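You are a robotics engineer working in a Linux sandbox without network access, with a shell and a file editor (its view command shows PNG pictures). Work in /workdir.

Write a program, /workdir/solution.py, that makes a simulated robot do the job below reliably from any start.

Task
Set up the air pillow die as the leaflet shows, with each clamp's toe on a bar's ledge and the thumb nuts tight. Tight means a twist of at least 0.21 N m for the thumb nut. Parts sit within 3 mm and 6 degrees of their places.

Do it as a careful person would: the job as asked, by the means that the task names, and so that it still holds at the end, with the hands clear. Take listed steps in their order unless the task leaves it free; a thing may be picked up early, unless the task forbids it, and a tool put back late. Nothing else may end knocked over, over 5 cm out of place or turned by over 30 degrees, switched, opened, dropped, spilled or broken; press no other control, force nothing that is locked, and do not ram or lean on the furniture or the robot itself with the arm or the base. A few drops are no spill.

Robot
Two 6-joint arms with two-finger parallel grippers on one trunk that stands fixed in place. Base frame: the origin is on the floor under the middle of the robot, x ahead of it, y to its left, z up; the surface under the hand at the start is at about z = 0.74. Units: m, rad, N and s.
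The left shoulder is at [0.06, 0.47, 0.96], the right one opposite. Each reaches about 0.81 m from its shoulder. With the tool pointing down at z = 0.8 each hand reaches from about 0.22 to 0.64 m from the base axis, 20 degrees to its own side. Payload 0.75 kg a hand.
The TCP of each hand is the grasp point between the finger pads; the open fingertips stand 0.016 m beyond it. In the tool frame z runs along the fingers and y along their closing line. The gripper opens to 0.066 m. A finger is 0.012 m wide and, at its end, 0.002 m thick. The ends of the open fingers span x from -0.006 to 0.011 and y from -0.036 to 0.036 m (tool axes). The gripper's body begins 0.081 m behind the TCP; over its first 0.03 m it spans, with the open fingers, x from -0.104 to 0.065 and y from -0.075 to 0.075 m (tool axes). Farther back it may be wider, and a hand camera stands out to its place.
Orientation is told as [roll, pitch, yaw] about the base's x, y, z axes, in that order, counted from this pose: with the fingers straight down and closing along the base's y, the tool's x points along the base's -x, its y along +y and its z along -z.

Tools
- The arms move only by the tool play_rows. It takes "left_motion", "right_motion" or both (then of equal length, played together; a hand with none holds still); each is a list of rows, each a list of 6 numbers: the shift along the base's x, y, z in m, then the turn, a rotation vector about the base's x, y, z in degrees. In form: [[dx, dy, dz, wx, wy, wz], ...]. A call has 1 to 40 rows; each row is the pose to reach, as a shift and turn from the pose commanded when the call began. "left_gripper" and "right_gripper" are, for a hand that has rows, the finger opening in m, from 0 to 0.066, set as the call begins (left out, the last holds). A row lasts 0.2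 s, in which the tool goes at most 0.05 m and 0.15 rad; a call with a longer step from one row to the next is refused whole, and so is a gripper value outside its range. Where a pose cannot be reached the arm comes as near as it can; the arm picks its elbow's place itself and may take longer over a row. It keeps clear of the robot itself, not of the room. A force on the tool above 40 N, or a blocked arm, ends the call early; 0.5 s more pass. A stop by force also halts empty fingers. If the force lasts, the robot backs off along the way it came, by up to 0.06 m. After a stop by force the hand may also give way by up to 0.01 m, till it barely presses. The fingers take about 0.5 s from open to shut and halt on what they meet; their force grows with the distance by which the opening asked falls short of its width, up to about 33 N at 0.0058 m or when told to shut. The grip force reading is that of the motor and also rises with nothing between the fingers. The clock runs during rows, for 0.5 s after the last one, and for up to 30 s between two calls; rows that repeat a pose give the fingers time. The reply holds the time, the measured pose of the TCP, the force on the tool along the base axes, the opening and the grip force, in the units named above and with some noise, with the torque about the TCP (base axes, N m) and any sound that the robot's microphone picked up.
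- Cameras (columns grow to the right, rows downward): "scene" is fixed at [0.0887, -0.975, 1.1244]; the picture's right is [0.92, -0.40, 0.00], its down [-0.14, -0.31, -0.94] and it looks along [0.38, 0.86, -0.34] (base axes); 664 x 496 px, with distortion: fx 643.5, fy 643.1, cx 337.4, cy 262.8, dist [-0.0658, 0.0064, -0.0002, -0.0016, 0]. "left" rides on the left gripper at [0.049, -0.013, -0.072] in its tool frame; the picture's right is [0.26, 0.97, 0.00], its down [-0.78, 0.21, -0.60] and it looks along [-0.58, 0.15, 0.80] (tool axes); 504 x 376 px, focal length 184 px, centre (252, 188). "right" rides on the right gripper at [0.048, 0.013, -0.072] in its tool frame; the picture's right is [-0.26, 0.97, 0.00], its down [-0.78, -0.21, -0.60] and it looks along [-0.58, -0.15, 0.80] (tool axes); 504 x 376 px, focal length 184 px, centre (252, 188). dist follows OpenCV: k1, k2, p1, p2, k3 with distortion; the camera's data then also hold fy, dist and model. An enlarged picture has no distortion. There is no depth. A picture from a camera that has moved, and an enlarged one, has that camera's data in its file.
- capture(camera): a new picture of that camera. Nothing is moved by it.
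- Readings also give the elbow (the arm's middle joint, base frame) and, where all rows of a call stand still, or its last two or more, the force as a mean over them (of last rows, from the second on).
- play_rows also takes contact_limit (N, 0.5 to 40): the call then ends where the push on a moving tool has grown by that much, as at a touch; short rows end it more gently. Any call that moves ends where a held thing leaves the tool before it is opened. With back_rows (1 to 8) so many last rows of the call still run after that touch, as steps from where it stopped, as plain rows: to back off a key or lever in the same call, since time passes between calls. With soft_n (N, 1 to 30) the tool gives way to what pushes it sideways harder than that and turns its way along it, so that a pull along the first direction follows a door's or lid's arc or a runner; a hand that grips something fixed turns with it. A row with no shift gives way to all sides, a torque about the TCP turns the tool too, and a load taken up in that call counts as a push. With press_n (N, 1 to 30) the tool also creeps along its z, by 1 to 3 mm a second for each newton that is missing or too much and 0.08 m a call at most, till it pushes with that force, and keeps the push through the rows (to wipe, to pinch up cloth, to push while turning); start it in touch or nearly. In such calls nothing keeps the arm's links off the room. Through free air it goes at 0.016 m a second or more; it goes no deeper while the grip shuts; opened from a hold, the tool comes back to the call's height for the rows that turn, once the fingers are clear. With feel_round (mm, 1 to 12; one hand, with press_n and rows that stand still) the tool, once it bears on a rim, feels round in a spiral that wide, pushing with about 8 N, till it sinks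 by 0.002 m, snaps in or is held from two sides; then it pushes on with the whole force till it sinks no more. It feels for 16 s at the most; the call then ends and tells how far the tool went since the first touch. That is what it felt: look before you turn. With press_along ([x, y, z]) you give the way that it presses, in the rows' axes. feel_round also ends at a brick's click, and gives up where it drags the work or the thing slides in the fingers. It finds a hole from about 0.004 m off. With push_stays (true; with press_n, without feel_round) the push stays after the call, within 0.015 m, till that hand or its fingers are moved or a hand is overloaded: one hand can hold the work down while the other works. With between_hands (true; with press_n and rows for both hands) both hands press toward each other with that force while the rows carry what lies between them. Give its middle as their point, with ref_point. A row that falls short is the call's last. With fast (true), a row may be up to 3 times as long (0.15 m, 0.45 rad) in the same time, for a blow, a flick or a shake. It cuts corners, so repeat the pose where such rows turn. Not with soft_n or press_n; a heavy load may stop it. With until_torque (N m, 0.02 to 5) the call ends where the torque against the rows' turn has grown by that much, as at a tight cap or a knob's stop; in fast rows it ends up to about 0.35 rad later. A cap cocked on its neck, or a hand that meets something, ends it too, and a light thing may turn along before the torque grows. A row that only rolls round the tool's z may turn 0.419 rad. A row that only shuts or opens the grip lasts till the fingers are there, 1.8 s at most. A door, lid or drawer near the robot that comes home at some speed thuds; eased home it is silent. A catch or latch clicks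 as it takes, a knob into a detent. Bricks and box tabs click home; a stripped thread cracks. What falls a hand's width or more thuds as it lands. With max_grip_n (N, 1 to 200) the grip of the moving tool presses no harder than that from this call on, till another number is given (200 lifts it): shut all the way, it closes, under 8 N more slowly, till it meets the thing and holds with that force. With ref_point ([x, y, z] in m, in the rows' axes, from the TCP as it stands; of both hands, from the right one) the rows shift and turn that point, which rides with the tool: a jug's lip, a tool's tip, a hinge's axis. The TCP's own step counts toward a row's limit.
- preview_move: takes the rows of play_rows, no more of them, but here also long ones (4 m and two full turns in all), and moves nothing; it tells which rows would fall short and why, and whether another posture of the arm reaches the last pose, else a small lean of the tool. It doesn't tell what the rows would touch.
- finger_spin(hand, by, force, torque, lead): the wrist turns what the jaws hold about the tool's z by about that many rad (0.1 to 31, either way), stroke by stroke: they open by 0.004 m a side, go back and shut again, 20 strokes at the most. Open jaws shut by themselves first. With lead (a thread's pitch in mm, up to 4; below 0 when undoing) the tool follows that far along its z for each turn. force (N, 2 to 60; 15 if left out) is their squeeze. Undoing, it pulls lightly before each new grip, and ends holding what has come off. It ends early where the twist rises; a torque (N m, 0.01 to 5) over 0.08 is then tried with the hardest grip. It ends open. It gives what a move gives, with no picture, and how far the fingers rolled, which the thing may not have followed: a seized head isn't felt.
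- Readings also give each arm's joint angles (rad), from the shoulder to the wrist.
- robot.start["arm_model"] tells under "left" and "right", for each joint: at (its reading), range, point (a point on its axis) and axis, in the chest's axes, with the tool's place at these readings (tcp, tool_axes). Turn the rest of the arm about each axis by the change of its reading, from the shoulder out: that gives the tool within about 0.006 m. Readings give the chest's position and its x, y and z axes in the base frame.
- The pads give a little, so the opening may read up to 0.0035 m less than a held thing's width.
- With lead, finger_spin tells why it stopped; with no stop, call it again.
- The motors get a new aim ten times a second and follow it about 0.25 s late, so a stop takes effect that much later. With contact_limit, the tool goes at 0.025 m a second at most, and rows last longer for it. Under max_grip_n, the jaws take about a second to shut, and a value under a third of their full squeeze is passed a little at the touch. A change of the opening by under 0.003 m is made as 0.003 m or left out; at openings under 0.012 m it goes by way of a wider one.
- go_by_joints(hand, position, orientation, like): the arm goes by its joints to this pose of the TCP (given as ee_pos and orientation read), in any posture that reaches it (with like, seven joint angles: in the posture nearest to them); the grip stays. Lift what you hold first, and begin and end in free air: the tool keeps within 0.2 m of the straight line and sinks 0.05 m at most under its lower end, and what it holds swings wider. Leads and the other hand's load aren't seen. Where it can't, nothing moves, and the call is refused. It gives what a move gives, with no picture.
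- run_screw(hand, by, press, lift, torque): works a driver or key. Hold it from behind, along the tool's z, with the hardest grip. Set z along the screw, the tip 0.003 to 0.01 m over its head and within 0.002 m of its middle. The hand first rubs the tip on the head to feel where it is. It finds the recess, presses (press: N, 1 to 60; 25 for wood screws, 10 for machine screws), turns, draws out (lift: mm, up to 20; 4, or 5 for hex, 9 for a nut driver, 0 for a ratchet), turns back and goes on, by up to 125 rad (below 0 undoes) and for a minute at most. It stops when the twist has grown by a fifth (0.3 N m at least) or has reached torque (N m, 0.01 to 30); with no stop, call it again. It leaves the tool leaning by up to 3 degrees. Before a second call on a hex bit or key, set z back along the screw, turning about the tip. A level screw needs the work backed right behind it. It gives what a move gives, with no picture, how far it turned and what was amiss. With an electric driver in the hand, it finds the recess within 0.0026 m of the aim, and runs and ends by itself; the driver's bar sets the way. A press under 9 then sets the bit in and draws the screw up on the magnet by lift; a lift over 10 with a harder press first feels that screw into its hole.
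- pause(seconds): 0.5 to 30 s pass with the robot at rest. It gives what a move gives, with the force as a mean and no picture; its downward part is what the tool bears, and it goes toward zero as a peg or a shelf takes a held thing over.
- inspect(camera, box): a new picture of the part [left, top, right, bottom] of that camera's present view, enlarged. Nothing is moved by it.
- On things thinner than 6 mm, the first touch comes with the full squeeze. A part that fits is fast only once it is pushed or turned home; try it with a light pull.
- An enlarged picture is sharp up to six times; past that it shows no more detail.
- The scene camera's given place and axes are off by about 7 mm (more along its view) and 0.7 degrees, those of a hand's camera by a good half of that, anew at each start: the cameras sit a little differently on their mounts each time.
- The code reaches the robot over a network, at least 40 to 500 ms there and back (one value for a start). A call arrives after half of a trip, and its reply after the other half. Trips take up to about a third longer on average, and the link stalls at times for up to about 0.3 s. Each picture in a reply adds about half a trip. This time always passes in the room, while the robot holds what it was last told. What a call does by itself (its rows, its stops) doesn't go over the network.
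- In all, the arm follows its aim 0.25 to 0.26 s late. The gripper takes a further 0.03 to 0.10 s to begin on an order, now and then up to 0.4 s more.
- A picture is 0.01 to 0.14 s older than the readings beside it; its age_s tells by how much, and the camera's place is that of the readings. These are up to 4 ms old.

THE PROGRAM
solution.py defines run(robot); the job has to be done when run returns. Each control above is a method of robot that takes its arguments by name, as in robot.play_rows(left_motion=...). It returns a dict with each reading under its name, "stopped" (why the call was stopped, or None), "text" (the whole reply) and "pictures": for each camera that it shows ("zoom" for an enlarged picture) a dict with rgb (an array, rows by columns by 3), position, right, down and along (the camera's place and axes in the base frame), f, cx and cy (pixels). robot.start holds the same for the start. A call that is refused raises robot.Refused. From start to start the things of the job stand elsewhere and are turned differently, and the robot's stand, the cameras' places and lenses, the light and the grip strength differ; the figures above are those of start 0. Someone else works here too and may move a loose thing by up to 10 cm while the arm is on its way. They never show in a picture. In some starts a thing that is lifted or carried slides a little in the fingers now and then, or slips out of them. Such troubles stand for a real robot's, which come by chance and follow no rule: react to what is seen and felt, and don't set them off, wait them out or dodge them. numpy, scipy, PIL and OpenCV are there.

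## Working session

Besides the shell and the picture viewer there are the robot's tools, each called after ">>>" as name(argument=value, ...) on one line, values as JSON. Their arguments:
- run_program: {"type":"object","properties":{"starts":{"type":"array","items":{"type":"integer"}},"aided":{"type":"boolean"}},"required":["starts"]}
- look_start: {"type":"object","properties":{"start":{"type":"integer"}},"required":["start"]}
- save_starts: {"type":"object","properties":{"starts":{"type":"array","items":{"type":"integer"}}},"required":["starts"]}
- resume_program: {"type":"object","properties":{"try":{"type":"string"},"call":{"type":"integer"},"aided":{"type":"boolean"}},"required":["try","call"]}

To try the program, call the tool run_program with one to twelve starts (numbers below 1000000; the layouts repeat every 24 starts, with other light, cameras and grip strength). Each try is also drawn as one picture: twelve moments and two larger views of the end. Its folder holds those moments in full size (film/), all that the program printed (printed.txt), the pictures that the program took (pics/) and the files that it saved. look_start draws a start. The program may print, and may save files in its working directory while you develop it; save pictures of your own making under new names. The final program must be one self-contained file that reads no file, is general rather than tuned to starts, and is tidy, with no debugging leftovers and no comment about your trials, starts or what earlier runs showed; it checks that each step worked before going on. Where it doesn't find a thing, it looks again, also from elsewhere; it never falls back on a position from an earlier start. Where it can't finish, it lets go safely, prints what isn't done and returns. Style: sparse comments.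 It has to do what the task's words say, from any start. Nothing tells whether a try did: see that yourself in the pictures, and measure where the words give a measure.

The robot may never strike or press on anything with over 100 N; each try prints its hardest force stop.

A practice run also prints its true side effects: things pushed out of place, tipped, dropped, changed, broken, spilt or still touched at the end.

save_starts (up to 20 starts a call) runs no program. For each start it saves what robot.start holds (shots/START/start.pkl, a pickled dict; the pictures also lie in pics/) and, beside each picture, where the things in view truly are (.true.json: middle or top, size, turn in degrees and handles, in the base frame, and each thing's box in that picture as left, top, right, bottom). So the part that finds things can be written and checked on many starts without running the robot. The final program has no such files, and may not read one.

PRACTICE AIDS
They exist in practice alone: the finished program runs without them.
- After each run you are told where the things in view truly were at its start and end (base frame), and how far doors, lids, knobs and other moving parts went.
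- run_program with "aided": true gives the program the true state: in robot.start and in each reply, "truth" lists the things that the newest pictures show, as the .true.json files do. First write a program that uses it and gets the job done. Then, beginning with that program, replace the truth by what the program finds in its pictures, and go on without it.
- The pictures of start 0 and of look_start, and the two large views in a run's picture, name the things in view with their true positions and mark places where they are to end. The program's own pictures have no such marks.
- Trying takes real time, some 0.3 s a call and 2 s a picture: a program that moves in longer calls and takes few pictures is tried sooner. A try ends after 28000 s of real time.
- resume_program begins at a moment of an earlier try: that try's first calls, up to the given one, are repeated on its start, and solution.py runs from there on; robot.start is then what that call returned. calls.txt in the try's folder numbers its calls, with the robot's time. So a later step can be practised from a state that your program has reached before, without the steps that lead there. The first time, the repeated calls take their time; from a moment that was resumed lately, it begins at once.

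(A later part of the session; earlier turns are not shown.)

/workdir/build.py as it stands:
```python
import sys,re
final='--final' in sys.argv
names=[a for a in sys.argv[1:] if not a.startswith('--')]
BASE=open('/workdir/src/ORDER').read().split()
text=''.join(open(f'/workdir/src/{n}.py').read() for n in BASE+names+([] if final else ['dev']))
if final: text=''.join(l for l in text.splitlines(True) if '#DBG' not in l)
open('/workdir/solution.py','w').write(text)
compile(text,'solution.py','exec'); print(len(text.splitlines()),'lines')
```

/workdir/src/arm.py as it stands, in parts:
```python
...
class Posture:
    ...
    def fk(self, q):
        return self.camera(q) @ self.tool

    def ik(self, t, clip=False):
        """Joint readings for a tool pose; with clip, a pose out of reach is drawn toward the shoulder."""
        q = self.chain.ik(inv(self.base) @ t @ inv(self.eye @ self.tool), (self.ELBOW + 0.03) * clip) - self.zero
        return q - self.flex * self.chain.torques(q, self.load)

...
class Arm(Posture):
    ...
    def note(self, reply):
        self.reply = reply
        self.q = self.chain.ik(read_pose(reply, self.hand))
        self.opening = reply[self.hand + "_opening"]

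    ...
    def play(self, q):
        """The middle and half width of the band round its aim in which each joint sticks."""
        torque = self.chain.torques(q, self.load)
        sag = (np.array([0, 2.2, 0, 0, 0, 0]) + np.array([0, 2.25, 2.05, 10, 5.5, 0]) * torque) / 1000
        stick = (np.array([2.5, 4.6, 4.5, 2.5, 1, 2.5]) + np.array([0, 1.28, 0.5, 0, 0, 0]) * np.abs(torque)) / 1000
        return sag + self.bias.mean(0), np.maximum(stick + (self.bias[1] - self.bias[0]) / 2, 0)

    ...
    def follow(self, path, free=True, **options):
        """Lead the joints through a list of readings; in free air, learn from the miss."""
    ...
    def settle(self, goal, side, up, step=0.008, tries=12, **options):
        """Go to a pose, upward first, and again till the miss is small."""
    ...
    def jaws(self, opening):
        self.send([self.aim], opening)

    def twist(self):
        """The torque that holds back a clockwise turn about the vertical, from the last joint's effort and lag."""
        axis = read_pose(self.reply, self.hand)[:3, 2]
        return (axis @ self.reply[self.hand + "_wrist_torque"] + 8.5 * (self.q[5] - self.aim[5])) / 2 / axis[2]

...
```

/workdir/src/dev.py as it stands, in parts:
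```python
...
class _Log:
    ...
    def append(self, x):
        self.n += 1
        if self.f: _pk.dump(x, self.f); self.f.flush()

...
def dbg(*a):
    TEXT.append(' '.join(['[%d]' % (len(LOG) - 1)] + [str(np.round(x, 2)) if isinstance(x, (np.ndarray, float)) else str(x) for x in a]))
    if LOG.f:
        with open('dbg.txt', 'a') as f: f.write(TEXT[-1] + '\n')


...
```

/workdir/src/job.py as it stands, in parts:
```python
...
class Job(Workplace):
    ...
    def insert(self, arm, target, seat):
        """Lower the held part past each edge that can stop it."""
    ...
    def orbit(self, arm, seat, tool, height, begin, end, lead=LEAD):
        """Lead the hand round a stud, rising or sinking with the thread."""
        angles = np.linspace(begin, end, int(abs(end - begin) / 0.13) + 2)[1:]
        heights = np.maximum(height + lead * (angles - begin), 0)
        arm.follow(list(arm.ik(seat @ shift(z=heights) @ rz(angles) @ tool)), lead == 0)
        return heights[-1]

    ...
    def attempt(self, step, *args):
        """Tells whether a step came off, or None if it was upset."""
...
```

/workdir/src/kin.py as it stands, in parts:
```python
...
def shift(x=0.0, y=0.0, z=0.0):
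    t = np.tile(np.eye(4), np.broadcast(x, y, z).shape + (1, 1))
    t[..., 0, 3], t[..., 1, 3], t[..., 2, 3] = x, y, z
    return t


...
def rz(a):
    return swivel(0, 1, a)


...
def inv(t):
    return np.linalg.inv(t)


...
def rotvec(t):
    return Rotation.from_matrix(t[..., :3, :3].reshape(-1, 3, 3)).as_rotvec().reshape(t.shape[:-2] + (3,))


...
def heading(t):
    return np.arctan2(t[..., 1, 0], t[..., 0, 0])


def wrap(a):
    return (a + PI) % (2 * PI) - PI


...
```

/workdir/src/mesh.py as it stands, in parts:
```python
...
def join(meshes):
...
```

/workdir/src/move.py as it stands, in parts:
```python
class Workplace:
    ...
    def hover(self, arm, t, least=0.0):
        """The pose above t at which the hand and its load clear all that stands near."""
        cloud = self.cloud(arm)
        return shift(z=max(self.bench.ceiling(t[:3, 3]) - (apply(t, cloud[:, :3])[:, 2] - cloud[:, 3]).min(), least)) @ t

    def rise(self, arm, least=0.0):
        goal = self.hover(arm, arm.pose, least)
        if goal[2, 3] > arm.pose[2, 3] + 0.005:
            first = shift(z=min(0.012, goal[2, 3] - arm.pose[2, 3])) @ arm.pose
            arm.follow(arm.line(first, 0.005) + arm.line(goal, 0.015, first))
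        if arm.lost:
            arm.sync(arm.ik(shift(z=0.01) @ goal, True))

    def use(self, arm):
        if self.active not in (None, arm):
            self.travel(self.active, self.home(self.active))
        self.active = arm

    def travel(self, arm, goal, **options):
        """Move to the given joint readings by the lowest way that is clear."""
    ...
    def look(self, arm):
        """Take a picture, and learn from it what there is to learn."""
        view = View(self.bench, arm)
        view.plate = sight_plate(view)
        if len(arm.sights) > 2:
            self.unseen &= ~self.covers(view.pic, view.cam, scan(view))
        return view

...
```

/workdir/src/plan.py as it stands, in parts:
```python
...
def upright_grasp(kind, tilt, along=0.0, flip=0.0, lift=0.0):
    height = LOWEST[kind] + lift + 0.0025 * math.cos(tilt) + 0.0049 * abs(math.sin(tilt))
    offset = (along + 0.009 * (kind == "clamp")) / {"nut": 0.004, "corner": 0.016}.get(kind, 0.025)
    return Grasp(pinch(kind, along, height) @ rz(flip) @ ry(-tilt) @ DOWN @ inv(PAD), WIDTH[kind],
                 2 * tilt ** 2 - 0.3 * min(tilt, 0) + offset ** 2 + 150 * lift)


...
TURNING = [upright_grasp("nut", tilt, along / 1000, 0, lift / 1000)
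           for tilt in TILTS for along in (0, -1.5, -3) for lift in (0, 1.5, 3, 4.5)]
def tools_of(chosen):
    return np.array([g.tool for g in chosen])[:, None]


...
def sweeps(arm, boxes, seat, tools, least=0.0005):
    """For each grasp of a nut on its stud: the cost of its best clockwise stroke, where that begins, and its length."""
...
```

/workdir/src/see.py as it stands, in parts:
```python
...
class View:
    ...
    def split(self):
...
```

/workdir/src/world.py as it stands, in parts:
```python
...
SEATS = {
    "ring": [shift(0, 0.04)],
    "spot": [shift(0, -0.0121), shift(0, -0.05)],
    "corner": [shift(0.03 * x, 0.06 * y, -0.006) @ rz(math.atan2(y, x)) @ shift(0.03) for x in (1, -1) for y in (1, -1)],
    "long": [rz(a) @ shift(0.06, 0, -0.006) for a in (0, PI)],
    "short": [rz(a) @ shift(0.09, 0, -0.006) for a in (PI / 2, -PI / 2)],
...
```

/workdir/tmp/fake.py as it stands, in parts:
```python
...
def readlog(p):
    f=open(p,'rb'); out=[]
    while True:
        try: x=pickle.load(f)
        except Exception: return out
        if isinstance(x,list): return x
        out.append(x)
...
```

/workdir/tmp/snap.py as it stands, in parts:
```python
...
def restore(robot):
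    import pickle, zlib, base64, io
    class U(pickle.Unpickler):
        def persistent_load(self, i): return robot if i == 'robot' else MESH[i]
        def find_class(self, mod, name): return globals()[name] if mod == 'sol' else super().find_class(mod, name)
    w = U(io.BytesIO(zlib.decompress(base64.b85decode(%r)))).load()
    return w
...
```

>>> resume_program(try="038_start161", call=1261)

```text
start 161: the program ran to its end; ended at 4114 s after 1990 calls; force stops 0; side effects: none; picture: runs/041_start161/film.png
truly, at the start (base frame, m): corner electrode middle [0.594, 0.331, 0.756], turned -65.0 degrees; corner electrode middle [0.553, 0.414, 0.756], turned 111.0 degrees; corner electrode middle [0.685, 0.259, 0.756], turned 166.0 degrees; corner electrode middle [0.737, 0.341, 0.756], turned 94.0 degrees; long bar electrode middle [0.44, 0.262, 0.756], turned -45.0 degrees; toe clamp middle [0.395, -0.055, 0.745], turned -18.0 degrees; short bar electrode middle [0.42, 0.138, 0.756], turned 31.0 degrees; toe clamp middle [0.547, -0.438, 0.745], turned -40.0 degrees; long bar electrode middle [0.575, 0.209, 0.756], turned -10.0 degrees; toe clamp middle [0.469, -0.339, 0.745], turned -101.0 degrees; short bar electrode middle [0.501, 0.144, 0.756], turned -59.0 degrees; toe clamp middle [0.615, -0.509, 0.745], turned 86.0 degrees; valve ring electrode middle [0.4, -0.436, 0.753], turned 115.0 degrees; spot electrode middle [0.567, -0.254, 0.753], turned -66.0 degrees; spot electrode middle [0.402, -0.225, 0.753], turned 137.0 degrees; thumb nut middle [0.741, -0.461, 0.747], turned 145.0 degrees
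truly, at the end (base frame, m): corner electrode middle [0.621, -0.131, 0.766], turned -90.0 degrees; corner electrode middle [0.621, 0.031, 0.766], turned 0.0 degrees; corner electrode middle [0.518, 0.031, 0.766], turned 92.0 degrees; corner electrode middle [0.519, -0.131, 0.766], turned 179.0 degrees; long bar electrode middle [0.633, -0.051, 0.766], turned -90.0 degrees; toe clamp middle [0.57, 0.072, 0.761], turned 0.0 degrees; short bar electrode middle [0.569, 0.043, 0.766], turned 0.0 degrees; toe clamp middle [0.662, -0.05, 0.761], turned -90.0 degrees; long bar electrode middle [0.507, -0.05, 0.766], turned 90.0 degrees; toe clamp middle [0.571, -0.171, 0.761], turned 180.0 degrees; short bar electrode middle [0.57, -0.143, 0.766], turned -180.0 degrees; toe clamp middle [0.478, -0.05, 0.761], turned 91.0 degrees; valve ring electrode middle [0.57, -0.01, 0.769], turned 92.0 degrees; spot electrode middle [0.57, -0.062, 0.769], turned -79.0 degrees; spot electrode middle [0.57, -0.1, 0.769], turned 82.0 degrees; thumb nut middle [0.741, -0.461, 0.747], turned 145.0 degrees
calls 1991 real 2014 cpu 30 MB 129
```

```bash
cd /workdir && python - <<'EOF'
import re
for l in open('runs/041_start161/dbg.txt'):
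    w=l.split()
    if len(w)<2: continue
    if w[1] in('VARIANT','RESULT','TURN'): print('\n'+' '.join(w[:9]),end=' ')
    elif w[1]=='UPSET': print(' UPSET',end='')
    elif w[1]=='grip': print('\n   g z%.1f:'%float(l.split('[')[2].split()[2]),end='')
    elif w[1]=='step':
        if float(w[3])<0.15: print(' %s/%s'%(w[4],w[5]),end='')
    elif w[1]=='height': print(' h%s'%l.split('[')[2].split()[2],end='')
EOF
```

```text
[0] VARIANT 1.5 
[0] TURN right 11.12 49.0 24.49 48.0 26.0 0.65  h1.27
   g z0.1:
   g z0.1:
   g z1.2:
   g z0.5: h0.62
   g z0.6:
   g z-0.6:
   g z-0.5: h0.33
   g z-1.0:
   g z1.4:
   g z1.1: 0.01/26.4 0.09/26.4 -0.08/26.4 -0.08/26.3 0.08/26.3 h-0.15
   g z-0.7: -0.04/26.5 -0.06/26.5 -0.13/26.5 0.03/26.5 0.02/26.5
   g z-1.1: 0.02/26.9 0.05/27.0 -0.15/27.0 -0.08/26.7 -0.12/26.7
   g z2.3: 0.13/26.4 0.02/26.7 -0.04/27.0 -0.03/26.8 -0.08/26.7 h-0.12
   g z1.2: 0.05/26.4 0.15/26.7 -0.0/27.0 -0.18/26.9 0.03/26.8
   g z-0.6: 0.11/26.4 0.09/26.8 -0.14/27.0 -0.08/27.0 -0.08/26.8
   g z0.1: 0.11/26.4 -0.01/26.7 0.03/27.0 -0.13/27.0 0.01/26.8 h-0.02
   g z1.4: 0.06/26.3 0.11/26.7 -0.03/26.9 -0.12/26.9 0.02/26.8
   g z1.4: -0.04/26.3 -0.05/26.7 -0.14/27.0 -0.17/26.9 -0.08/26.8
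   g z1.4: 0.12/26.3 -0.01/26.7 0.06/27.0 -0.05/27.0 0.0/26.8 h-0.1
   g z0.7: -0.08/26.4 0.14/26.7 -0.12/27.0 -0.02/26.9 -0.14/26.8
   g z-0.8: 0.05/26.4 0.03/26.7 0.04/27.0 -0.16/27.0 -0.1/26.8
   g z-0.9: 0.08/26.4 0.13/26.7 -0.03/27.0 -0.11/27.0 -0.14/26.8 h-0.02
   g z1.7: 0.16/26.3 0.07/26.5 -0.11/27.0 -0.09/26.9 -0.02/26.8
   g z1.7: -0.09/26.4 0.04/26.7 -0.08/27.0 -0.06/27.0 -0.12/26.8
   g z0.2: -0.09/26.4 0.01/26.7 -0.09/27.0 -0.3/27.0 -0.27/26.8 h0.02
   g z0.4: -0.12/26.4 0.09/26.5 -0.09/26.9 -0.12/26.9 -0.31/26.8
   g z0.1: 0.0/26.5 -0.05/26.7 -0.19/27.0 -0.18/27.0 -0.2/26.8
   g z1.1: -0.14/26.4 0.12/26.7 -0.1/27.0 -0.13/27.0 -0.2/26.8 h-0.06
   g z0.7: -0.11/26.3 0.18/26.5 -0.03/27.0 -0.19/26.9 -0.09/26.8
   g z0.6: -0.0/26.4 0.0/26.7 -0.07/27.0 -0.13/27.0 -0.08/26.8
   g z0.3: -0.0/26.4 0.12/26.4 -0.14/26.9 -0.22/26.9 -0.19/26.8 h-0.09
   g z0.7: -0.09/26.4 0.15/26.7 0.03/27.0 -0.02/27.0 -0.1/26.8
   g z1.4: -0.1/26.4 -0.1/26.7 -0.03/27.0 0.01/27.0 0.08/26.8
   g z1.9: 0.03/26.3 0.14/26.5 -0.05/26.9 -0.1/27.0 -0.09/26.8 h-0.07
   g z1.6: -0.06/26.4 0.05/26.7 0.05/27.0 0.03/27.0 0.11/26.8
   g z-0.8: 0.1/26.4 0.1/26.7 0.16/27.0 -0.01/27.0 -0.02/27.0
   g z-0.1: 0.0/26.4 0.09/26.7 0.04/27.0 0.06/27.0 -0.06/27.0 h-0.18
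   g z-1.2: 0.08/26.4 0.07/26.7 -0.04/27.0 0.04/27.0 -0.13/27.0
   g z0.8: 0.01/26.4 0.19/26.7 -0.08/27.0 -0.04/27.0 0.07/26.9
   g z0.7: 0.03/26.4 0.06/26.7 -0.09/27.0 0.09/27.0 0.09/26.9 h-0.01
   g z1.2: -0.03/26.3 0.13/26.7 0.18/27.0 0.02/27.0 -0.09/26.9
   g z-1.2: 0.03/26.4 0.05/26.7 0.02/26.9 0.11/27.0 0.06/26.9
   g z0.7: -0.09/26.3 0.07/26.4 -0.01/27.0 0.08/27.0 0.15/27.0 h0.14
   g z-0.1: 0.1/26.4 0.17/26.7 -0.02/26.9 0.03/27.0 0.03/27.0
   g z0.4: -0.03/26.4 -0.07/26.7 -0.14/27.0 0.14/27.0 -0.05/27.0
   g z-0.1: -0.05/26.4 0.06/26.7 0.16/26.9 0.09/27.0 0.1/27.0 h-0.04
   g z-0.7: 0.06/26.4 0.23/26.5 -0.0/26.9 0.1/27.0 0.14/26.9
   g z-0.5: 0.15/26.4 h-0.11
[589] RESULT 1.5 1 True 0.58 
[589] VARIANT 3 
[589] TURN right 12.76 49.0 24.49 46.0 22.0 0.65  h-0.08
   g z-1.8: -0.06/26.5 -0.02/26.8 -0.04/27.0 0.13/27.0
   g z1.6: -0.01/26.4 0.0/26.8 -0.11/27.0 -0.01/27.0
   g z1.2: 0.05/26.4 0.17/26.8 -0.05/27.0 0.18/27.0 h-0.07
   g z-0.4: 0.08/26.4 0.11/26.7 0.02/27.0 0.0/27.0
   g z-0.9: -0.05/26.4 0.07/26.7 -0.16/27.0 -0.09/27.0
   g z0.5: -0.03/26.4 -0.03/26.7 -0.06/27.0 0.01/27.0 h0.02
   g z0.7: -0.07/26.4 0.02/26.7 -0.13/27.0 -0.01/27.0
   g z0.3: 0.04/26.4 0.07/26.7 0.01/27.0 0.01/27.0
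   g z-0.5: 0.02/26.4 0.06/26.7 0.05/27.0 0.01/27.0 h-0.1
   g z2.0: -0.07/26.4 0.05/26.7 -0.01/27.0 0.1/27.0
   g z0.7: -0.07/26.4 0.03/26.7 0.21/27.0 0.11/27.0
   g z-0.1: -0.05/26.4 0.11/26.7 0.07/27.0 0.15/27.0 h0.03
   g z-2.0: 0.07/26.4 0.13/26.7 -0.18/27.0 0.02/27.0
   g z-0.1: 0.02/26.4 -0.0/26.7 0.01/27.0 -0.04/27.0
   g z0.9: 0.02/26.4 -0.02/26.7 -0.05/27.0 0.05/27.0 h0.01
   g z-0.2: 0.02/26.4 0.15/26.7 -0.03/27.0 0.13/27.0
   g z1.1: 0.07/26.4 0.05/26.7 0.01/27.0 0.0/27.0
   g z-1.6: 0.04/26.5 0.07/26.7 0.13/27.0 0.1/27.0 h-0.07
   g z1.1: -0.07/26.4 0.13/26.7 -0.01/27.0 0.04/27.0
   g z-0.5: 0.01/26.4 0.19/26.7 0.02/27.0 0.16/27.0
   g z2.0: -0.02/26.3 0.23/26.4 0.14/26.8 0.15/26.7 h0.22
   g z0.3: 0.14/27.0
   g z1.1: 0.13/26.4 0.05/26.7 0.15/27.0 0.17/27.0
   g z-5.2: 0.19/26.4 0.09/26.7 0.24/27.0 0.16/27.2 h-0.18
   g z1.6: 0.09/26.3 0.18/26.4 0.05/26.7 0.04/26.7
   g z0.3: 0.06/26.5 0.05/26.7 -0.01/27.0 0.19/27.0
   g z1.8: 0.17/26.3 0.14/26.4 0.26/26.7 0.16/26.7 h-0.14
   g z-2.0: 0.09/26.4 -0.03/26.7 0.04/27.0 -0.08/27.0
   g z-1.6: -0.03/26.5 0.19/26.7 -0.04/27.0 -0.16/27.0
   g z0.1: -0.09/26.4 0.12/26.7 0.06/27.0 0.13/27.0 h-0.15
   g z1.2: -0.17/26.4 -0.02/26.7 0.07/27.0 -0.09/27.0
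   g z-0.0: 0.12/26.4 0.1/26.7 -0.01/27.0 -0.05/27.0
   g z1.3: 0.03/26.4 0.03/26.7 0.02/26.8 -0.06/27.0 h-0.16
   g z1.2: -0.13/26.4 -0.05/26.7 0.16/26.8 -0.02/27.0
   g z-0.5: -0.08/26.4 0.02/26.7 0.05/27.0 0.11/27.0
   g z1.6: 0.0/26.4 0.18/26.7 0.01/27.0 0.01/27.0 h-0.08
   g z3.2: 0.06/26.3 -0.02/26.5 -0.01/26.7 0.02/26.8
   g z-0.8: -0.03/26.5 0.16/26.7 -0.02/27.0 -0.03/27.0
   g z2.1: -0.05/26.4 0.14/26.5 0.04/26.7 h0.03
[1030] RESULT 3 1 True 0.58 
[1030] VARIANT 0 
[1030] TURN right 10.2 49.0 24.49 50.0 30.0 0.64  h-0.18
   g z-1.4: -0.14/26.4 0.08/26.3 0.09/26.5 -0.02/26.9 -0.07/26.9 -0.05/26.9
   g z1.1: -0.04/26.4 0.04/26.3 -0.02/26.4 -0.02/26.9 0.1/26.9 0.04/27.0 h-0.03
   g z-0.6: -0.18/26.5 -0.19/26.3 0.19/26.5 -0.03/27.0 0.04/26.9 -0.08/26.9
   g z-0.9: -0.18/26.4 -0.15/26.3 -0.05/26.5 -0.03/26.9 -0.11/26.9 -0.05/26.9 h0.05
   g z-0.8: -0.12/26.7 0.04/26.4 0.19/26.5 -0.02/27.0 -0.15/27.0 0.09/27.0
   g z0.1: -0.01/26.4 -0.12/26.3 0.15/26.4 -0.04/27.0 -0.04/26.9 0.03/26.9 h-0.11
   g z-1.5: -0.13/26.5 0.15/26.4 -0.04/26.7 0.07/27.0 0.03/27.0 0.07/27.0
   g z-1.5: -0.17/26.7 0.05/26.4 -0.05/26.7 0.13/27.0 0.1/27.0 0.01/26.9 h0.12
   g z0.1: -0.11/26.7 -0.07/26.3 0.16/26.4 0.02/26.9 -0.14/26.9 0.03/26.9
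   g z1.2: -0.06/26.3 0.07/26.3 0.13/26.7 0.13/26.9 0.17/27.0 0.13/26.9 h-0.19
   g z-2.9: -0.09/26.7 0.01/26.4 0.18/26.7 0.08/27.0 0.02/27.0 0.0/27.0
   g z1.5: -0.22/26.5 0.12/26.3 0.25/26.5 0.08/26.9 0.05/26.9 -0.08/26.9 h-0.18
   g z-5.8: 0.28/25.5
   g z-6.1: 0.31/26.1 0.23/26.4 0.11/26.4 0.05/26.7 -0.15/26.3 -0.04/26.1
   g z-1.0: UPSET
[1254] TURN right 10.19 49.0 24.49 50.0 30.0 0.64  h1.19 h0.23
[1260] RESULT 0 2 True 0.59 
[1260] VARIANT 1.5 
[1260] TURN right 11.11 49.0 24.49 48.0 26.0 0.65  h-0.34
   g z0.6: -0.18/26.5 0.13/26.5 0.14/26.7 -0.07/27.0 0.05/27.0
   g z-0.4: -0.27/26.7 -0.01/26.4 -0.0/26.7 -0.07/27.0 0.13/27.0
   g z-0.7: -0.29/26.5 -0.06/26.5 0.16/26.7 0.17/27.0 0.17/27.0 h0.24
   g z3.7: UPSET
[1314] TURN right 11.11 49.0 24.49 48.0 26.0 0.65  h0.38
   g z0.2:
   g z0.4:
   g z2.2: 0.13/26.7 0.14/26.9 -0.08/27.0 h-0.37
   g z-2.5: -0.21/26.5 -0.04/26.4 0.04/26.8 0.02/27.0 -0.03/27.0
   g z0.4: -0.22/26.7 -0.04/26.4 0.01/26.7 -0.13/27.0 0.08/27.0
   g z2.1: -0.25/26.5 -0.09/26.3 -0.03/26.7 -0.07/27.0 0.06/27.0 h0.
   g z0.5: -0.04/26.7 0.05/26.5 0.01/26.8 -0.07/27.0 -0.04/27.0
   g z-1.0: -0.13/26.5 0.08/26.5 0.06/26.7 -0.15/27.0 0.02/27.0
   g z0.9: -0.01/26.7 -0.06/26.4 0.04/26.8 -0.1/27.0 0.08/27.0 h-0.03
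   g z2.2: -0.16/26.7 -0.02/26.4 0.2/26.7 0.1/26.9 0.06/27.0
   g z-1.0: -0.11/26.7 0.11/26.4 0.11/26.7 0.16/27.0 -0.04/27.0
   g z2.5: -0.02/26.7 0.07/26.3 0.11/26.7 -0.0/26.8 0.03/26.7 h-0.16
   g z1.2: -0.03/26.4 0.02/26.4 0.16/26.7 -0.02/27.0 -0.03/27.0
   g z-0.0: -0.11/26.7 0.02/26.5 0.07/26.7 0.01/27.0 -0.03/27.0
   g z0.1: -0.15/26.7 0.05/26.3 0.1/26.5 0.03/26.9 0.05/26.9 h-0.14
   g z0.8: -0.0/26.7 0.08/26.4 0.03/26.7 -0.12/27.0 -0.03/26.9
   g z0.3: -0.07/26.7 0.22/26.4 0.12/26.7 -0.02/27.0 -0.02/27.0
   g z0.5: -0.03/26.7 0.1/26.4 0.06/26.7 -0.08/26.9 -0.09/26.9 h0.06
   g z1.8: -0.11/26.7 -0.05/26.4 0.16/26.7 0.09/27.0 0.24/27.0
   g z-0.4: -0.07/26.5 0.07/26.5 0.28/26.7 0.02/26.9 -0.05/27.0
   g z0.7: -0.04/26.5 0.06/26.3 h-0.06
[1601] RESULT 1.5 2 True 0.58 
[1601] VARIANT 3 
[1601] TURN right 12.75 49.0 24.49 46.0 22.0 0.65  h-0.61
   g z0.3: -0.01/26.5 -0.06/26.5 0.06/26.9 0.04/27.0
   g z0.0: -0.08/26.7 0.05/26.5 0.0/26.9 0.06/27.0
   g z-1.0: -0.06/26.7 -0.04/26.5 0.06/26.9 0.11/27.0 h0.02
   g z1.3: 0.01/26.5 0.03/26.5 0.13/26.9 0.09/27.0
   g z1.4: -0.02/26.5 0.02/26.5 0.32/26.7 0.15/27.0
   g z-0.7: -0.12/26.7 0.17/26.5 0.03/26.9 0.12/27.0 h-0.12
   g z-0.7: 0.02/26.7 0.14/26.5 0.09/26.9 0.22/27.0
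   g z-0.5: -0.07/26.5 0.08/26.5 -0.16/26.9 0.1/27.0
   g z0.3: -0.03/26.5 0.06/26.5 0.03/26.9 0.03/27.0 h-0.03
   g z1.5: -0.15/26.5 0.01/26.5 0.22/26.8 0.11/27.0
   g z-0.3: -0.06/26.7 0.08/26.7 0.11/26.8 0.06/27.0
   g z-1.3: -0.04/26.5 0.0/26.5 0.06/26.9 0.11/27.0 h-0.1
   g z-0.4: -0.01/26.5 0.0/26.5 -0.0/26.9 -0.1/27.0
   g z-0.6: -0.05/26.5 -0.08/26.5 0.06/26.9 -0.03/27.0
   g z0.2: 0.0/26.5 0.05/26.5 0.09/26.8 0.1/27.0 h-0.1
   g z1.6: -0.11/26.5 0.1/26.5 0.18/26.9 0.3/26.9
   g z-2.1: -0.04/26.5 -0.03/26.5 0.05/26.9 0.1/27.0
   g z-0.6: -0.11/26.5 0.04/26.5 0.15/26.9 0.07/27.0 h-0.22
   g z-0.4: -0.02/26.5 -0.07/26.4 0.21/26.8 0.06/27.0
   g z-0.7: -0.07/26.5 0.1/26.4 0.06/26.9 -0.0/27.0
   g z1.4: -0.04/26.5 0.16/26.5 0.03/26.8 0.17/27.0 h-0.18
   g z-1.5: -0.02/26.7 0.25/26.4 0.13/26.9 0.21/27.0
   g z-1.0: -0.11/26.7 0.01/26.5 0.1/26.8 0.24/27.0 h0.08
[1858] RESULT 3 1 True 0.59 
[1858] VARIANT 0 
[1858] TURN right 10.19 49.0 24.49 50.0 30.0 0.64  h-0.
   g z0.6: -0.1/26.5 -0.13/26.4 0.09/26.4 -0.04/26.9 0.1/27.0 0.21/27.0
   g z0.8: -0.08/26.5 -0.06/26.3 0.14/26.4 -0.05/26.8 0.26/27.0 -0.03/27.0 h-0.
   g z0.9: -0.23/26.7 -0.04/26.4 0.17/26.4 -0.03/26.7 UPSET
[1903] TURN right 10.19 49.0 24.49 50.0 30.0 0.65  h-0.16
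   g z0.8: -0.05/26.5 -0.07/26.4 0.11/26.4 -0.13/27.0 0.08/27.0 -0.03/26.9
   g z-0.7: -0.11/26.7 -0.13/26.4 0.06/26.5 -0.04/26.8 -0.15/27.0 0.07/27.0 h0.1
   g z0.6: -0.08/26.5 -0.1/26.3 -0.01/26.4 0.01/26.8 -0.03/27.0 0.12/26.9
   g z0.5: -0.09/26.5 0.07/26.3 -0.04/26.4 -0.05/26.7 -0.15/26.7 UPSET
[1964] TURN right 10.19 49.0 24.49 50.0 30.0 0.65  h0.21
   g z-0.5: 0.03/26.8 0.07/27.0 UPSET
[1983] TURN right 10.19 49.0 24.49 50.0 30.0 0.65  h-0.43 h-0.
[1990] RESULT 0 4 True 0.61 
```

```bash
cd /workdir && for s in 163 165; do echo $s; grep "TURN" runs/038_start$s/dbg.txt | cut -c1-100; python - <<EOF
import sys; sys.path.insert(0,'tmp')
from fake import readlog
L=readlog('runs/038_start$s/log.pkl')
import numpy as np
print([ (h,np.percentile([r[h+'_finger_force'] for n,k,r in L[1:] if isinstance(r,dict) and h+'_finger_force' in r],97).round(1)) for h in('left','right')])
EOF
done; grep -n "SEATS" src/models.py | cut -c1-220
```

```text
163
[681]  TURN left 2.23 25.0 21.19 10.0 100.0 0.83 948.3
[766]  TURN left 2.65 18.0 20.97 6.0 90.0 0.72 1246.6
[898]  TURN left 0.94 0.0 20.7 20.0 288.0 1.61 1482.1
[930]  TURN left 0.83 0.0 19.2 24.0 250.0 1.61 1570.3
[1049]  TURN left 0.98 0.0 20.7 264.0 284.0 1.44 1734.6
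[1089]  TURN left 1.0 0.0 19.2 214.0 238.0 1.43 1878.4
[1196]  TURN right 1.02 0.0 19.2 232.0 252.0 1.26 2054.6
[1229]  TURN right 1.0 0.0 19.2 260.0 282.0 1.27 2146.5
[('left', np.float64(21.4)), ('right', np.float64(21.2))]
165
[733]  TURN right 2.98 36.0 21.02 78.0 82.0 0.91 1083.0
[850]  TURN right 3.53 31.0 21.18 76.0 76.0 0.83 1284.3
[999]  TURN left 1.34 0.0 20.7 22.0 306.0 0.88 1513.2
[1035]  TURN left 1.31 0.0 19.2 26.0 266.0 0.89 1603.6
[1115]  TURN right 1.03 0.0 20.7 20.0 282.0 1.29 1740.4
[1148]  TURN right 1.0 0.0 19.2 28.0 312.0 1.29 1821.8
[1239]  TURN right 0.99 0.0 20.7 262.0 282.0 1.42 1972.6
[1272]  TURN right 1.33 0.0 20.7 284.0 310.0 1.42 2054.7
[('left', np.float64(21.2)), ('right', np.float64(21.4))]
```

```bash
cd /workdir && python tmp/snap.py 038_start163 766 | tail -1 | cut -c1-500 && cat > src/e16.py <<'EOF'


def run(robot):
    job = restore(robot)
    for arm in job.arms: arm.note(robot.start)
    for p in job.bench.parts:
        if p.seat is not None:
            p.seat = next(s for s in SEATS[p.kind] if np.allclose(s, p.seat))
    nut = next(p for p in job.bench.parts if p.kind == "nut" and p.seat is not None)
    every = list(TURNING)
    for tilt, along in ((49, 1.5), (18, 0), (49, 0), (43, 3)):
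        TURNING[:] = [upright_grasp("nut", math.radians(tilt), along / 1000, 0, lift / 1000) for lift in (0, 1.5, 3, 4.5)]
        nut.tight, nut.felt, nut.failures = False, 0.0, 0
        dbg("VARIANT", tilt, along)
        for k in range(6):
            if nut.tight: break
            job.attempt(job.tighten, nut)
        dbg("RESULT", along, k, nut.tight, nut.felt)
        TURNING[:] = every
        seat, boxes = nut.seat, job.bench.boxes(nut)
        own = np.array([g.cost for g in TURNING]) * 5
        _, arm, tool, begin, span = min(((cost + extra, arm, g.tool, begin, span) for arm in job.arms for g, extra, cost, begin, span in zip(TURNING, own, *sweeps(arm, boxes, seat, tools_of(TURNING), -0.001))), key=lambda way: way[0])
        job.use(arm)
        begin -= span - 0.1
        job.travel(arm, arm.ik(job.hover(arm, seat @ rz(begin) @ tool), True), opening=0.066)
        job.look(arm)
        arm.settle(seat @ shift(z=0.0003) @ rz(begin) @ tool, 0.001, 0.0012, opening=0.035)
        arm.jaws(0)
        angle = begin
        dbg("STROKE", math.degrees(math.acos(-tool[2, 2])), math.degrees(span), arm.reply[arm.hand + "_finger_force"])
        for step in [0.015] * 30 + [0.05] * 4:
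            arm.follow([arm.ik(seat @ rz(angle + step) @ tool)] , False)
            angle += step
            dbg("M", round(math.degrees(angle - begin), 1), round(math.degrees(wrap(heading(inv(seat) @ arm.pose @ inv(tool)) - begin)), 1), arm.twist(), arm.opening * 1000)
        arm.jaws(0.035)
        job.rise(arm, 0.03)
EOF
python build.py job state e16
```

```text
state at 766 [('nut', False), ('nut', False), ('ring', True), ('spot', True), ('spot', True), ('corner', True), ('corner', True), ('corner', True), ('corner', True), ('long', True), ('long', True), ('short', True), ('short', True), ('clamp', True), ('nut', False), ('clamp', True), ('clamp', True), ('clamp', True), ('nut', True)] left
2433 lines
```

>>> resume_program(try="038_start163", call=766)

```text
start 163: the program ran to its end; ended at 2453 s after 865 calls; force stops 0; side effects: none; picture: runs/042_start163/film.png
truly, at the start (base frame, m): corner electrode middle [0.353, 0.255, 0.756], turned -137.0 degrees; corner electrode middle [0.511, 0.383, 0.756], turned -35.0 degrees; corner electrode middle [0.457, 0.293, 0.756], turned 175.0 degrees; corner electrode middle [0.63, 0.432, 0.756], turned 107.0 degrees; long bar electrode middle [0.263, 0.178, 0.756], turned -90.0 degrees; toe clamp middle [0.644, -0.287, 0.745], turned -131.0 degrees; short bar electrode middle [0.567, 0.29, 0.756], turned -171.0 degrees; toe clamp middle [0.618, -0.114, 0.745], turned 175.0 degrees; long bar electrode middle [0.249, 0.038, 0.756], turned -77.0 degrees; toe clamp middle [0.474, -0.213, 0.745], turned -67.0 degrees; short bar electrode middle [0.325, 0.436, 0.756], turned 59.0 degrees; toe clamp middle [0.518, -0.289, 0.745], turned 35.0 degrees; valve ring electrode middle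 [0.392, -0.164, 0.753], turned 178.0 degrees; spot electrode middle [0.438, -0.354, 0.753], turned 93.0 degrees; spot electrode middle [0.24, -0.06, 0.753], turned 10.0 degrees; thumb nut middle [0.581, -0.381, 0.747], turned 162.0 degrees
truly, at the end (base frame, m): corner electrode middle [0.471, -0.031, 0.766], turned -90.0 degrees; corner electrode middle [0.472, 0.131, 0.766], turned -1.0 degrees; corner electrode middle [0.369, 0.131, 0.766], turned 90.0 degrees; corner electrode middle [0.369, -0.031, 0.766], turned -180.0 degrees; long bar electrode middle [0.484, 0.05, 0.766], turned -90.0 degrees; toe clamp middle [0.42, -0.072, 0.761], turned 179.0 degrees; short bar electrode middle [0.42, -0.043, 0.766], turned -180.0 degrees; toe clamp middle [0.328, 0.05, 0.761], turned 90.0 degrees; long bar electrode middle [0.357, 0.05, 0.766], turned 90.0 degrees; toe clamp middle [0.512, 0.049, 0.761], turned -90.0 degrees; short bar electrode middle [0.42, 0.142, 0.766], turned 0.0 degrees; valve ring electrode middle [0.42, 0.09, 0.769], turned 136.0 degrees; spot electrode middle [0.42, 0.0, 0.769], turned -171.0 degrees; spot electrode middle [0.42, 0.038, 0.769], turned 90.0 degrees; thumb nut middle [0.581, -0.381, 0.747], turned 162.0 degrees; thumb nut middle [0.341, -0.37, 0.747], turned -4.0 degrees
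calls 866 real 1255 cpu 21 MB 149
```

```bash
cd /workdir && python - <<'EOF'
import re
n=0
for l in open('runs/042_start163/dbg.txt'):
    w=l.split()
    if len(w)<2: continue
    if w[1] in('VARIANT','RESULT','TURN','STROKE'): print('\n'+' '.join(w[:8]),end=' '); n=0
    elif w[1]=='UPSET': print(' UPSET',end='')
    elif w[1]=='grip': n+=1; print(' |',end='')
    elif w[1]=='step':
        if float(w[3])<0.15 and n<5: print(' %s/%s'%(w[4],w[5][1:]),end='')
    elif w[1]=='M': print(' %s:%s/%s'%(w[3],w[4],w[5][1:]),end='')
EOF
```

```text
[0] VARIANT 49 1.5 
[0] TURN left 8.37 49.0 19.99 282.0 30.0  | | | | | | | | | | | | | | | | | | | | | | | | | | |
[262] RESULT 1.5 1 True 0.59 
[268] STROKE 18.0 90.0 21.1  0.2:-0.1/7.0 1.3:-0.08/7.0 2.3:-0.05/7.0 3.0:-0.05/7.0 4.2:-0.02/7.0 5.1:-0.01/7.0 5.7:-0.04/7.0 6.5:-0.05/7.0 7.5:-0.03/6.8 8.2:-0.08/6.8 9.5:0.01/6.8 10.3:0.0/6.8 11.5:0.04/6.5 12.2:0.03/6.5 12.9:0.01/6.5 13.4:-0.08/6.5 14.3:-0.05/6.5 14.7:-0.17/6.5 15.3:-0.16/6.5 16.1:-0.16/6.5 17.0:-0.17/6.5 17.6:-0.23/6.5 18.2:-0.23/6.5 19.4:-0.25/6.5 20.2:-0.24/6.5 21.0:-0.22/6.5 21.9:-0.24/6.5 22.7:-0.2/6.8 24.2:-0.15/6.8 24.7:-0.17/6.8 27.6:-0.15/7.0 30.9:-0.1/7.0 33.7:-0.09/7.0 36.9:-0.07/7.0
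[304] VARIANT 18 0 
[304] TURN left 2.65 18.0 20.97 6.0 90.0  | 0.08/6.5 0.21/6.5 0.15/7.0 0.1/7.0 0.04/6.8 0.03/6.5 0.21/6.5 0.21/6.8 0.07/7.0 0.03/7.0 -0.01/6.5 0.18/6.5 0.17/6.8 0.11/7.0 0.03/7.0 0.04/6.8 | 0.05/6.5 0.21/6.5 0.11/7.0 0.1/7.0 -0.01/6.8 0.0/6.5 0.21/6.5 0.15/6.8 0.12/7.0 0.03/7.0 -0.03/6.5 0.16/6.5 0.21/6.8 0.14/7.0 0.07/7.0 0.01/6.8 | 0.05/6.5 0.24/6.5 0.19/6.8 0.07/7.0 0.02/7.0 -0.0/6.5 0.18/6.5 0.18/6.8 0.1/7.0 -0.01/7.0 -0.1/6.5 0.09/6.5 0.18/6.8 0.14/7.0 0.08/7.0 0.02/6.8 | -0.0/6.5 0.2/6.5 0.12/6.8 0.12/7.0 0.02/7.0 -0.05/6.5 0.18/6.5 0.18/6.8 0.11/7.0 0.05/7.0 0.01/6.8 0.15/6.5 0.21/6.8 0.15/7.0 0.09/7.0 0.05/7.0 |
[412] RESULT 0 1 True 0.28 
[418] STROKE 18.0 90.0 21.2  0.5:-0.08/7.0 1.7:-0.0/7.0 2.2:-0.06/7.0 3.1:-0.05/7.0 4.0:-0.04/7.0 5.3:0.03/7.0 5.8:-0.03/7.0 6.9:0.01/6.8 7.8:0.0/6.8 8.5:-0.01/6.8 9.7:0.03/6.8 10.6:0.06/6.8 11.6:0.07/6.5 12.3:0.04/6.5 12.9:0.03/6.5 13.7:-0.04/6.5 14.3:-0.07/6.5 15.0:-0.07/6.5 15.6:-0.13/6.5 16.3:-0.15/6.5 17.0:-0.15/6.5 17.8:-0.16/6.5 18.6:-0.19/6.5 19.1:-0.22/6.5 20.1:-0.2/6.5 21.3:-0.17/6.5 21.8:-0.18/6.5 23.1:-0.16/6.8 23.9:-0.17/6.8 24.7:-0.19/6.8 27.7:-0.15/7.0 31.0:-0.11/7.0 34.0:-0.08/7.0 37.1:-0.06/7.0
[454] VARIANT 49 0 
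[454] TURN left 8.08 49.0 21.49 284.0 34.0  | 0.0/6.8 -0.03/6.5 0.17/6.5 0.11/6.8 0.09/7.0 0.22/7.0 | 0.03/6.8 0.09/6.5 0.2/6.5 0.18/6.8 0.15/7.0 0.01/7.0 | 0.14/7.0 -0.02/6.5 0.26/6.5 0.2/6.8 0.13/7.0 0.03/7.0 | 0.03/6.8 0.13/6.5 0.07/6.5 0.24/6.8 0.16/7.0 0.08/7.0 | | | |
[545] RESULT 0 1 True 0.63 
[552] STROKE 18.0 90.0 21.0  0.5:-0.03/7.0 1.1:-0.13/7.0 1.9:-0.09/7.0 2.7:-0.15/7.0 3.9:-0.06/7.0 4.8:-0.05/7.0 5.8:-0.03/7.0 6.6:-0.04/7.0 7.5:-0.01/7.0 8.3:-0.06/7.0 9.2:0.01/6.8 10.2:-0.03/6.8 11.2:-0.02/6.8 11.9:-0.0/6.8 13.1:0.02/6.5 14.1:0.07/6.5 14.4:-0.04/6.5 15.0:-0.06/6.5 15.8:-0.08/6.5 16.4:-0.13/6.5 17.2:-0.15/6.5 18.0:-0.13/6.5 18.8:-0.18/6.5 19.5:-0.15/6.5 20.1:-0.21/6.5 21.0:-0.23/6.5 21.9:-0.23/6.5 22.7:-0.19/6.5 23.7:-0.16/6.5 24.7:-0.14/6.5 27.7:-0.17/6.5 31.2:-0.08/6.5 34.4:-0.04/6.5 37.1:-0.07/6.5
[588] VARIANT 43 3 
[588] TURN left 6.75 43.0 20.57 20.0 46.0  | | 0.13/6.5 0.16/6.8 0.08/7.0 -0.02/6.8 -0.04/6.8 | -0.02/6.5 0.16/6.5 0.14/6.8 0.04/7.0 -0.12/7.0 0.01/6.8 | 0.04/7.0 0.07/6.8 -0.03/6.5 0.15/6.5 0.14/6.8 0.11/7.0 -0.05/7.0 -0.02/6.8 | | | | | | | | | | | | |
[822] RESULT 3 1 True 0.47 
[829] STROKE 18.0 90.0 21.5  0.5:-0.08/7.0 1.3:-0.09/7.0 2.2:-0.1/7.0 3.0:-0.05/7.0 4.2:0.0/7.0 4.8:-0.09/7.0 5.9:-0.02/6.8 6.9:-0.0/6.8 7.6:-0.02/6.8 8.9:0.04/6.8 9.4:-0.03/6.8 10.4:0.03/6.5 11.4:0.02/6.5 11.9:-0.03/6.5 12.6:-0.09/6.5 13.5:-0.04/6.5 13.9:-0.15/6.5 14.7:-0.18/6.5 15.2:-0.17/6.5 15.9:-0.2/6.5 16.9:-0.2/6.5 17.6:-0.23/6.5 18.4:-0.2/6.5 19.1:-0.25/6.5 19.8:-0.28/6.5 20.5:-0.33/6.5 21.4:-0.32/6.5 23.0:-0.17/6.8 23.9:-0.18/6.8 24.6:-0.19/6.8 27.7:-0.16/7.0 30.7:-0.16/7.0 33.7:-0.11/7.0 37.1:-0.0/7.0
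```

```bash
cd /workdir && cat > src/e17.py <<'EOF'


def run(robot):
    job = restore(robot)
    for arm in job.arms: arm.note(robot.start)
    for p in job.bench.parts:
        if p.seat is not None:
            p.seat = next(s for s in SEATS[p.kind] if np.allclose(s, p.seat))
    nut = next(p for p in job.bench.parts if p.kind == "nut" and p.seat is not None)
    nut.felt = 0.2
    job.attempt(job.tighten, nut)
    seat, boxes = nut.seat, job.bench.boxes(nut)
    own = np.array([g.cost for g in TURNING]) * 2
    _, arm, tool, begin, span = min(((cost + extra, arm, g.tool, begin, span) for arm in job.arms for g, extra, cost, begin, span in zip(TURNING, own, *sweeps(arm, boxes, seat, tools_of(TURNING), -0.001))), key=lambda way: way[0])
    job.use(arm)
    job.travel(arm, arm.ik(job.hover(arm, seat @ rz(begin) @ tool), True), opening=0.066)
    job.look(arm)

    def grip():
        arm.jaws(0.035)
        now = heading(inv(seat) @ arm.pose @ inv(tool))
        if abs(wrap(now - begin)) > 0.1:
            job.orbit(arm, seat, tool, 0.003, begin + wrap(now - begin), begin, 0)
        arm.settle(seat @ shift(z=0.0003) @ rz(begin) @ tool, 0.001, 0.0012, opening=0.035)
        arm.jaws(0)

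    def measure(name):
        grip()
        angle = begin
        dbg("STROKE", name, arm.reply[arm.hand + "_finger_force"])
        for step in [0.02] * 30:
            angle -= step
            arm.follow([arm.ik(seat @ rz(angle) @ tool)], False)
            dbg("M", round(math.degrees(begin - angle), 1), round(-math.degrees(wrap(heading(inv(seat) @ arm.pose @ inv(tool)) - begin)), 1), arm.twist(), arm.opening * 1000)

    def stroke(step, fast):
        grip()
        angles = np.linspace(begin, begin - span, int(span / step) + 2)[1:]
        if not fast:
            return arm.follow(list(arm.ik(seat @ rz(angles) @ tool)), False)
        qs = arm.ik(seat @ rz(angles) @ tool)
        part = np.array([q - arm.play(q)[0] for q in qs])
        part = np.vstack([part, part[-1:], part[-1:]])
        start, poses = arm.chain.fk(arm.aim), arm.chain.fk(part)
        rows = np.c_[poses[:, :3, 3] - start[:3, 3], np.degrees(rotvec(poses @ inv(start)))]
        arm.note(robot.play_rows(**{arm.hand + "_motion": rows.tolist()}, fast=True))
        arm.aim = part[-1]
        dbg("FAST", arm.reply["stopped"], arm.opening)

    measure("standard")
    measure("again")
    for k in range(3): stroke(0.13, False)
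    measure("steady")
    for k in range(3): stroke(0.27, True)
    measure("fast27")
    for k in range(3): stroke(0.41, True)
    measure("fast41")
    arm.jaws(0.035)
    job.rise(arm, 0.03)
EOF
python build.py job state e17; python - <<'EOF'
import glob,re,sys
sys.path.insert(0,'/workdir/tmp')
from fake import readlog
import numpy as np
out=[]
for d in sorted(glob.glob('/workdir/runs/03[5-8]_start*')):
    try: L=readlog(d+'/log.pkl')
    except Exception: continue
    f=[r[h+'_finger_force'] for n,k,r in L[1:] if isinstance(r,dict) for h in('left','right') if h+'_finger_force' in r and r[h+'_finger_force']>12]
    if f: out.append((round(float(np.median(f)),1),d[-3:]))
print(sorted(out))
EOF
```

```text
2456 lines
[(21.0, '161'), (21.0, '163'), (21.0, '165'), (23.0, '166'), (27.0, '159'), (28.0, '164'), (31.0, '169'), (32.0, '162'), (33.0, '157'), (33.0, '160'), (33.0, '167'), (33.0, '168'), (33.0, '170')]
```

>>> resume_program(try="038_start163", call=766)

```text
start 163: the program ran to its end; ended at 1791 s after 357 calls; force stops 0; side effects: none; picture: runs/043_start163/film.png
truly, at the start (base frame, m): corner electrode middle [0.353, 0.255, 0.756], turned -137.0 degrees; corner electrode middle [0.511, 0.383, 0.756], turned -35.0 degrees; corner electrode middle [0.457, 0.293, 0.756], turned 175.0 degrees; corner electrode middle [0.63, 0.432, 0.756], turned 107.0 degrees; long bar electrode middle [0.263, 0.178, 0.756], turned -90.0 degrees; toe clamp middle [0.644, -0.287, 0.745], turned -131.0 degrees; short bar electrode middle [0.567, 0.29, 0.756], turned -171.0 degrees; toe clamp middle [0.618, -0.114, 0.745], turned 175.0 degrees; long bar electrode middle [0.249, 0.038, 0.756], turned -77.0 degrees; toe clamp middle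 [0.474, -0.213, 0.745], turned -67.0 degrees; short bar electrode middle [0.325, 0.436, 0.756], turned 59.0 degrees; toe clamp middle [0.518, -0.289, 0.745], turned 35.0 degrees; valve ring electrode middle [0.392, -0.164, 0.753], turned 178.0 degrees; spot electrode middle [0.438, -0.354, 0.753], turned 93.0 degrees; spot electrode middle [0.24, -0.06, 0.753], turned 10.0 degrees; thumb nut middle [0.581, -0.381, 0.747], turned 162.0 degrees
truly, at the end (base frame, m): corner electrode middle [0.471, -0.031, 0.766], turned -90.0 degrees; corner electrode middle [0.472, 0.131, 0.766], turned -1.0 degrees; corner electrode middle [0.369, 0.131, 0.766], turned 90.0 degrees; corner electrode middle [0.369, -0.031, 0.766], turned -180.0 degrees; long bar electrode middle [0.484, 0.05, 0.766], turned -90.0 degrees; toe clamp middle [0.42, -0.072, 0.761], turned 179.0 degrees; short bar electrode middle [0.42, -0.043, 0.766], turned -180.0 degrees; toe clamp middle [0.328, 0.05, 0.761], turned 90.0 degrees; long bar electrode middle [0.357, 0.05, 0.766], turned 90.0 degrees; toe clamp middle [0.512, 0.05, 0.761], turned -91.0 degrees; short bar electrode middle [0.42, 0.142, 0.766], turned 0.0 degrees; valve ring electrode middle [0.42, 0.09, 0.769], turned 136.0 degrees; spot electrode middle [0.42, 0.0, 0.769], turned -171.0 degrees; spot electrode middle [0.42, 0.038, 0.769], turned 90.0 degrees; thumb nut middle [0.581, -0.381, 0.747], turned 162.0 degrees; thumb nut middle [0.341, -0.37, 0.747], turned -4.0 degrees
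calls 358 real 568 cpu 8 MB 147
```

```bash
cd /workdir && cat > tmp/mm.py <<'EOF'
import sys,numpy as np
S=[];cur=None
for l in open(f'/workdir/runs/{sys.argv[1]}/dbg.txt'):
    w=l.split()
    if len(w)<2: continue
    if w[1]=='STROKE': cur=[w[2:],[]]; S.append(cur)
    elif w[1]=='M': cur[1].append([float(x) for x in w[3:6]])
    elif w[1] in('FAST','UPSET'): print(l.strip()[:150])
for name,r in S:
    r=np.array(r); print(name); print('  '+' '.join('%.0f:%d/%.1f'%(a,round(t*100),o-26) for a,t,o in r))
EOF
python tmp/mm.py 043_start163
```

```text
[212] FAST None 0.03
[218] FAST None 0.03
[223] FAST None 0.03
[277] FAST stopped in row 5 (left hand): the held thing left the tool; the commanded pose is now the measured one 0.0
[293] FAST None 0.0
[309] FAST None 0.03
['standard', '21.0']
  1:-3/0.5 2:-2/0.5 3:2/0.5 4:10/0.5 5:15/0.5 6:19/0.5 7:20/0.5 8:26/0.5 8:27/0.5 10:27/0.5 11:23/0.8 13:12/0.8 14:14/0.8 15:13/0.8 16:16/1.0 18:10/1.0 18:14/1.0 20:12/1.0 21:9/1.0 22:6/1.0 24:4/1.0 25:6/1.0 25:12/1.0 27:8/1.0 28:-2/0.8 29:6/0.8 31:3/0.8 32:-4/0.5 33:-5/0.5 34:7/0.5
['again', '21.1']
  1:1/0.8 2:-3/0.5 3:0/0.5 4:-1/0.5 5:8/0.5 6:13/0.5 7:14/0.5 8:17/0.5 9:24/0.5 10:29/0.5 11:24/0.5 12:20/0.5 14:18/0.8 15:22/0.8 16:15/0.8 18:12/1.0 18:16/1.0 20:12/1.0 21:14/1.0 22:13/1.0 23:13/1.0 25:5/1.0 26:3/1.0 27:-1/1.0 29:-5/1.0 30:3/0.8 31:-1/0.8 32:-1/0.8 33:-3/0.8 34:-3/0.5
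['steady', '20.7']
  1:1/0.8 2:-1/0.8 4:-3/0.8 5:-3/0.5 6:-1/0.5 6:9/0.5 7:15/0.5 8:9/0.5 9:19/0.5 10:17/0.5 11:24/0.5 12:23/0.5 13:26/0.5 15:14/0.8 16:18/0.8 17:16/0.8 18:14/0.8 20:15/1.0 21:17/1.0 22:14/1.0 23:13/1.0 24:14/1.0 26:13/1.0 27:7/1.0 28:12/1.0 29:6/1.0 31:4/1.0 32:3/0.8 33:0/0.8 34:-4/0.8
['fast27', '21.0']
  1:0/1.0 2:2/0.8 3:1/0.8 4:-3/0.8 6:-7/0.5 6:2/0.5 8:5/0.5 8:16/0.5 9:17/0.5 10:16/0.5 11:18/0.5 12:21/0.5 13:28/0.5 14:33/0.5 16:23/0.8 17:18/0.8 18:21/0.8 19:18/0.8 20:20/1.0 21:21/1.0 23:11/1.0 24:15/1.0 25:11/1.0 27:11/1.0 28:6/1.0 29:8/1.0 30:7/1.0 31:11/1.0 33:8/0.8 34:8/0.8
['fast41', '21.4']
  0:10/0.5 1:17/0.5 3:16/0.5 4:16/0.3 6:1/0.0 7:3/-0.3 8:7/-0.5 8:15/-0.5 9:23/-0.5 10:35/-0.5 10:37/-0.5 11:47/-0.3 11:57/-0.3 12:58/0.0 14:56/0.3 14:65/0.5 16:59/1.0 17:63/1.3 18:69/1.3 19:72/1.8 20:70/2.1 21:67/2.6 22:65/2.6 24:69/3.1 26:34/3.4 27:39/3.4 28:48/3.6 29:57/3.6 29:67/3.9 30:83/3.9
```

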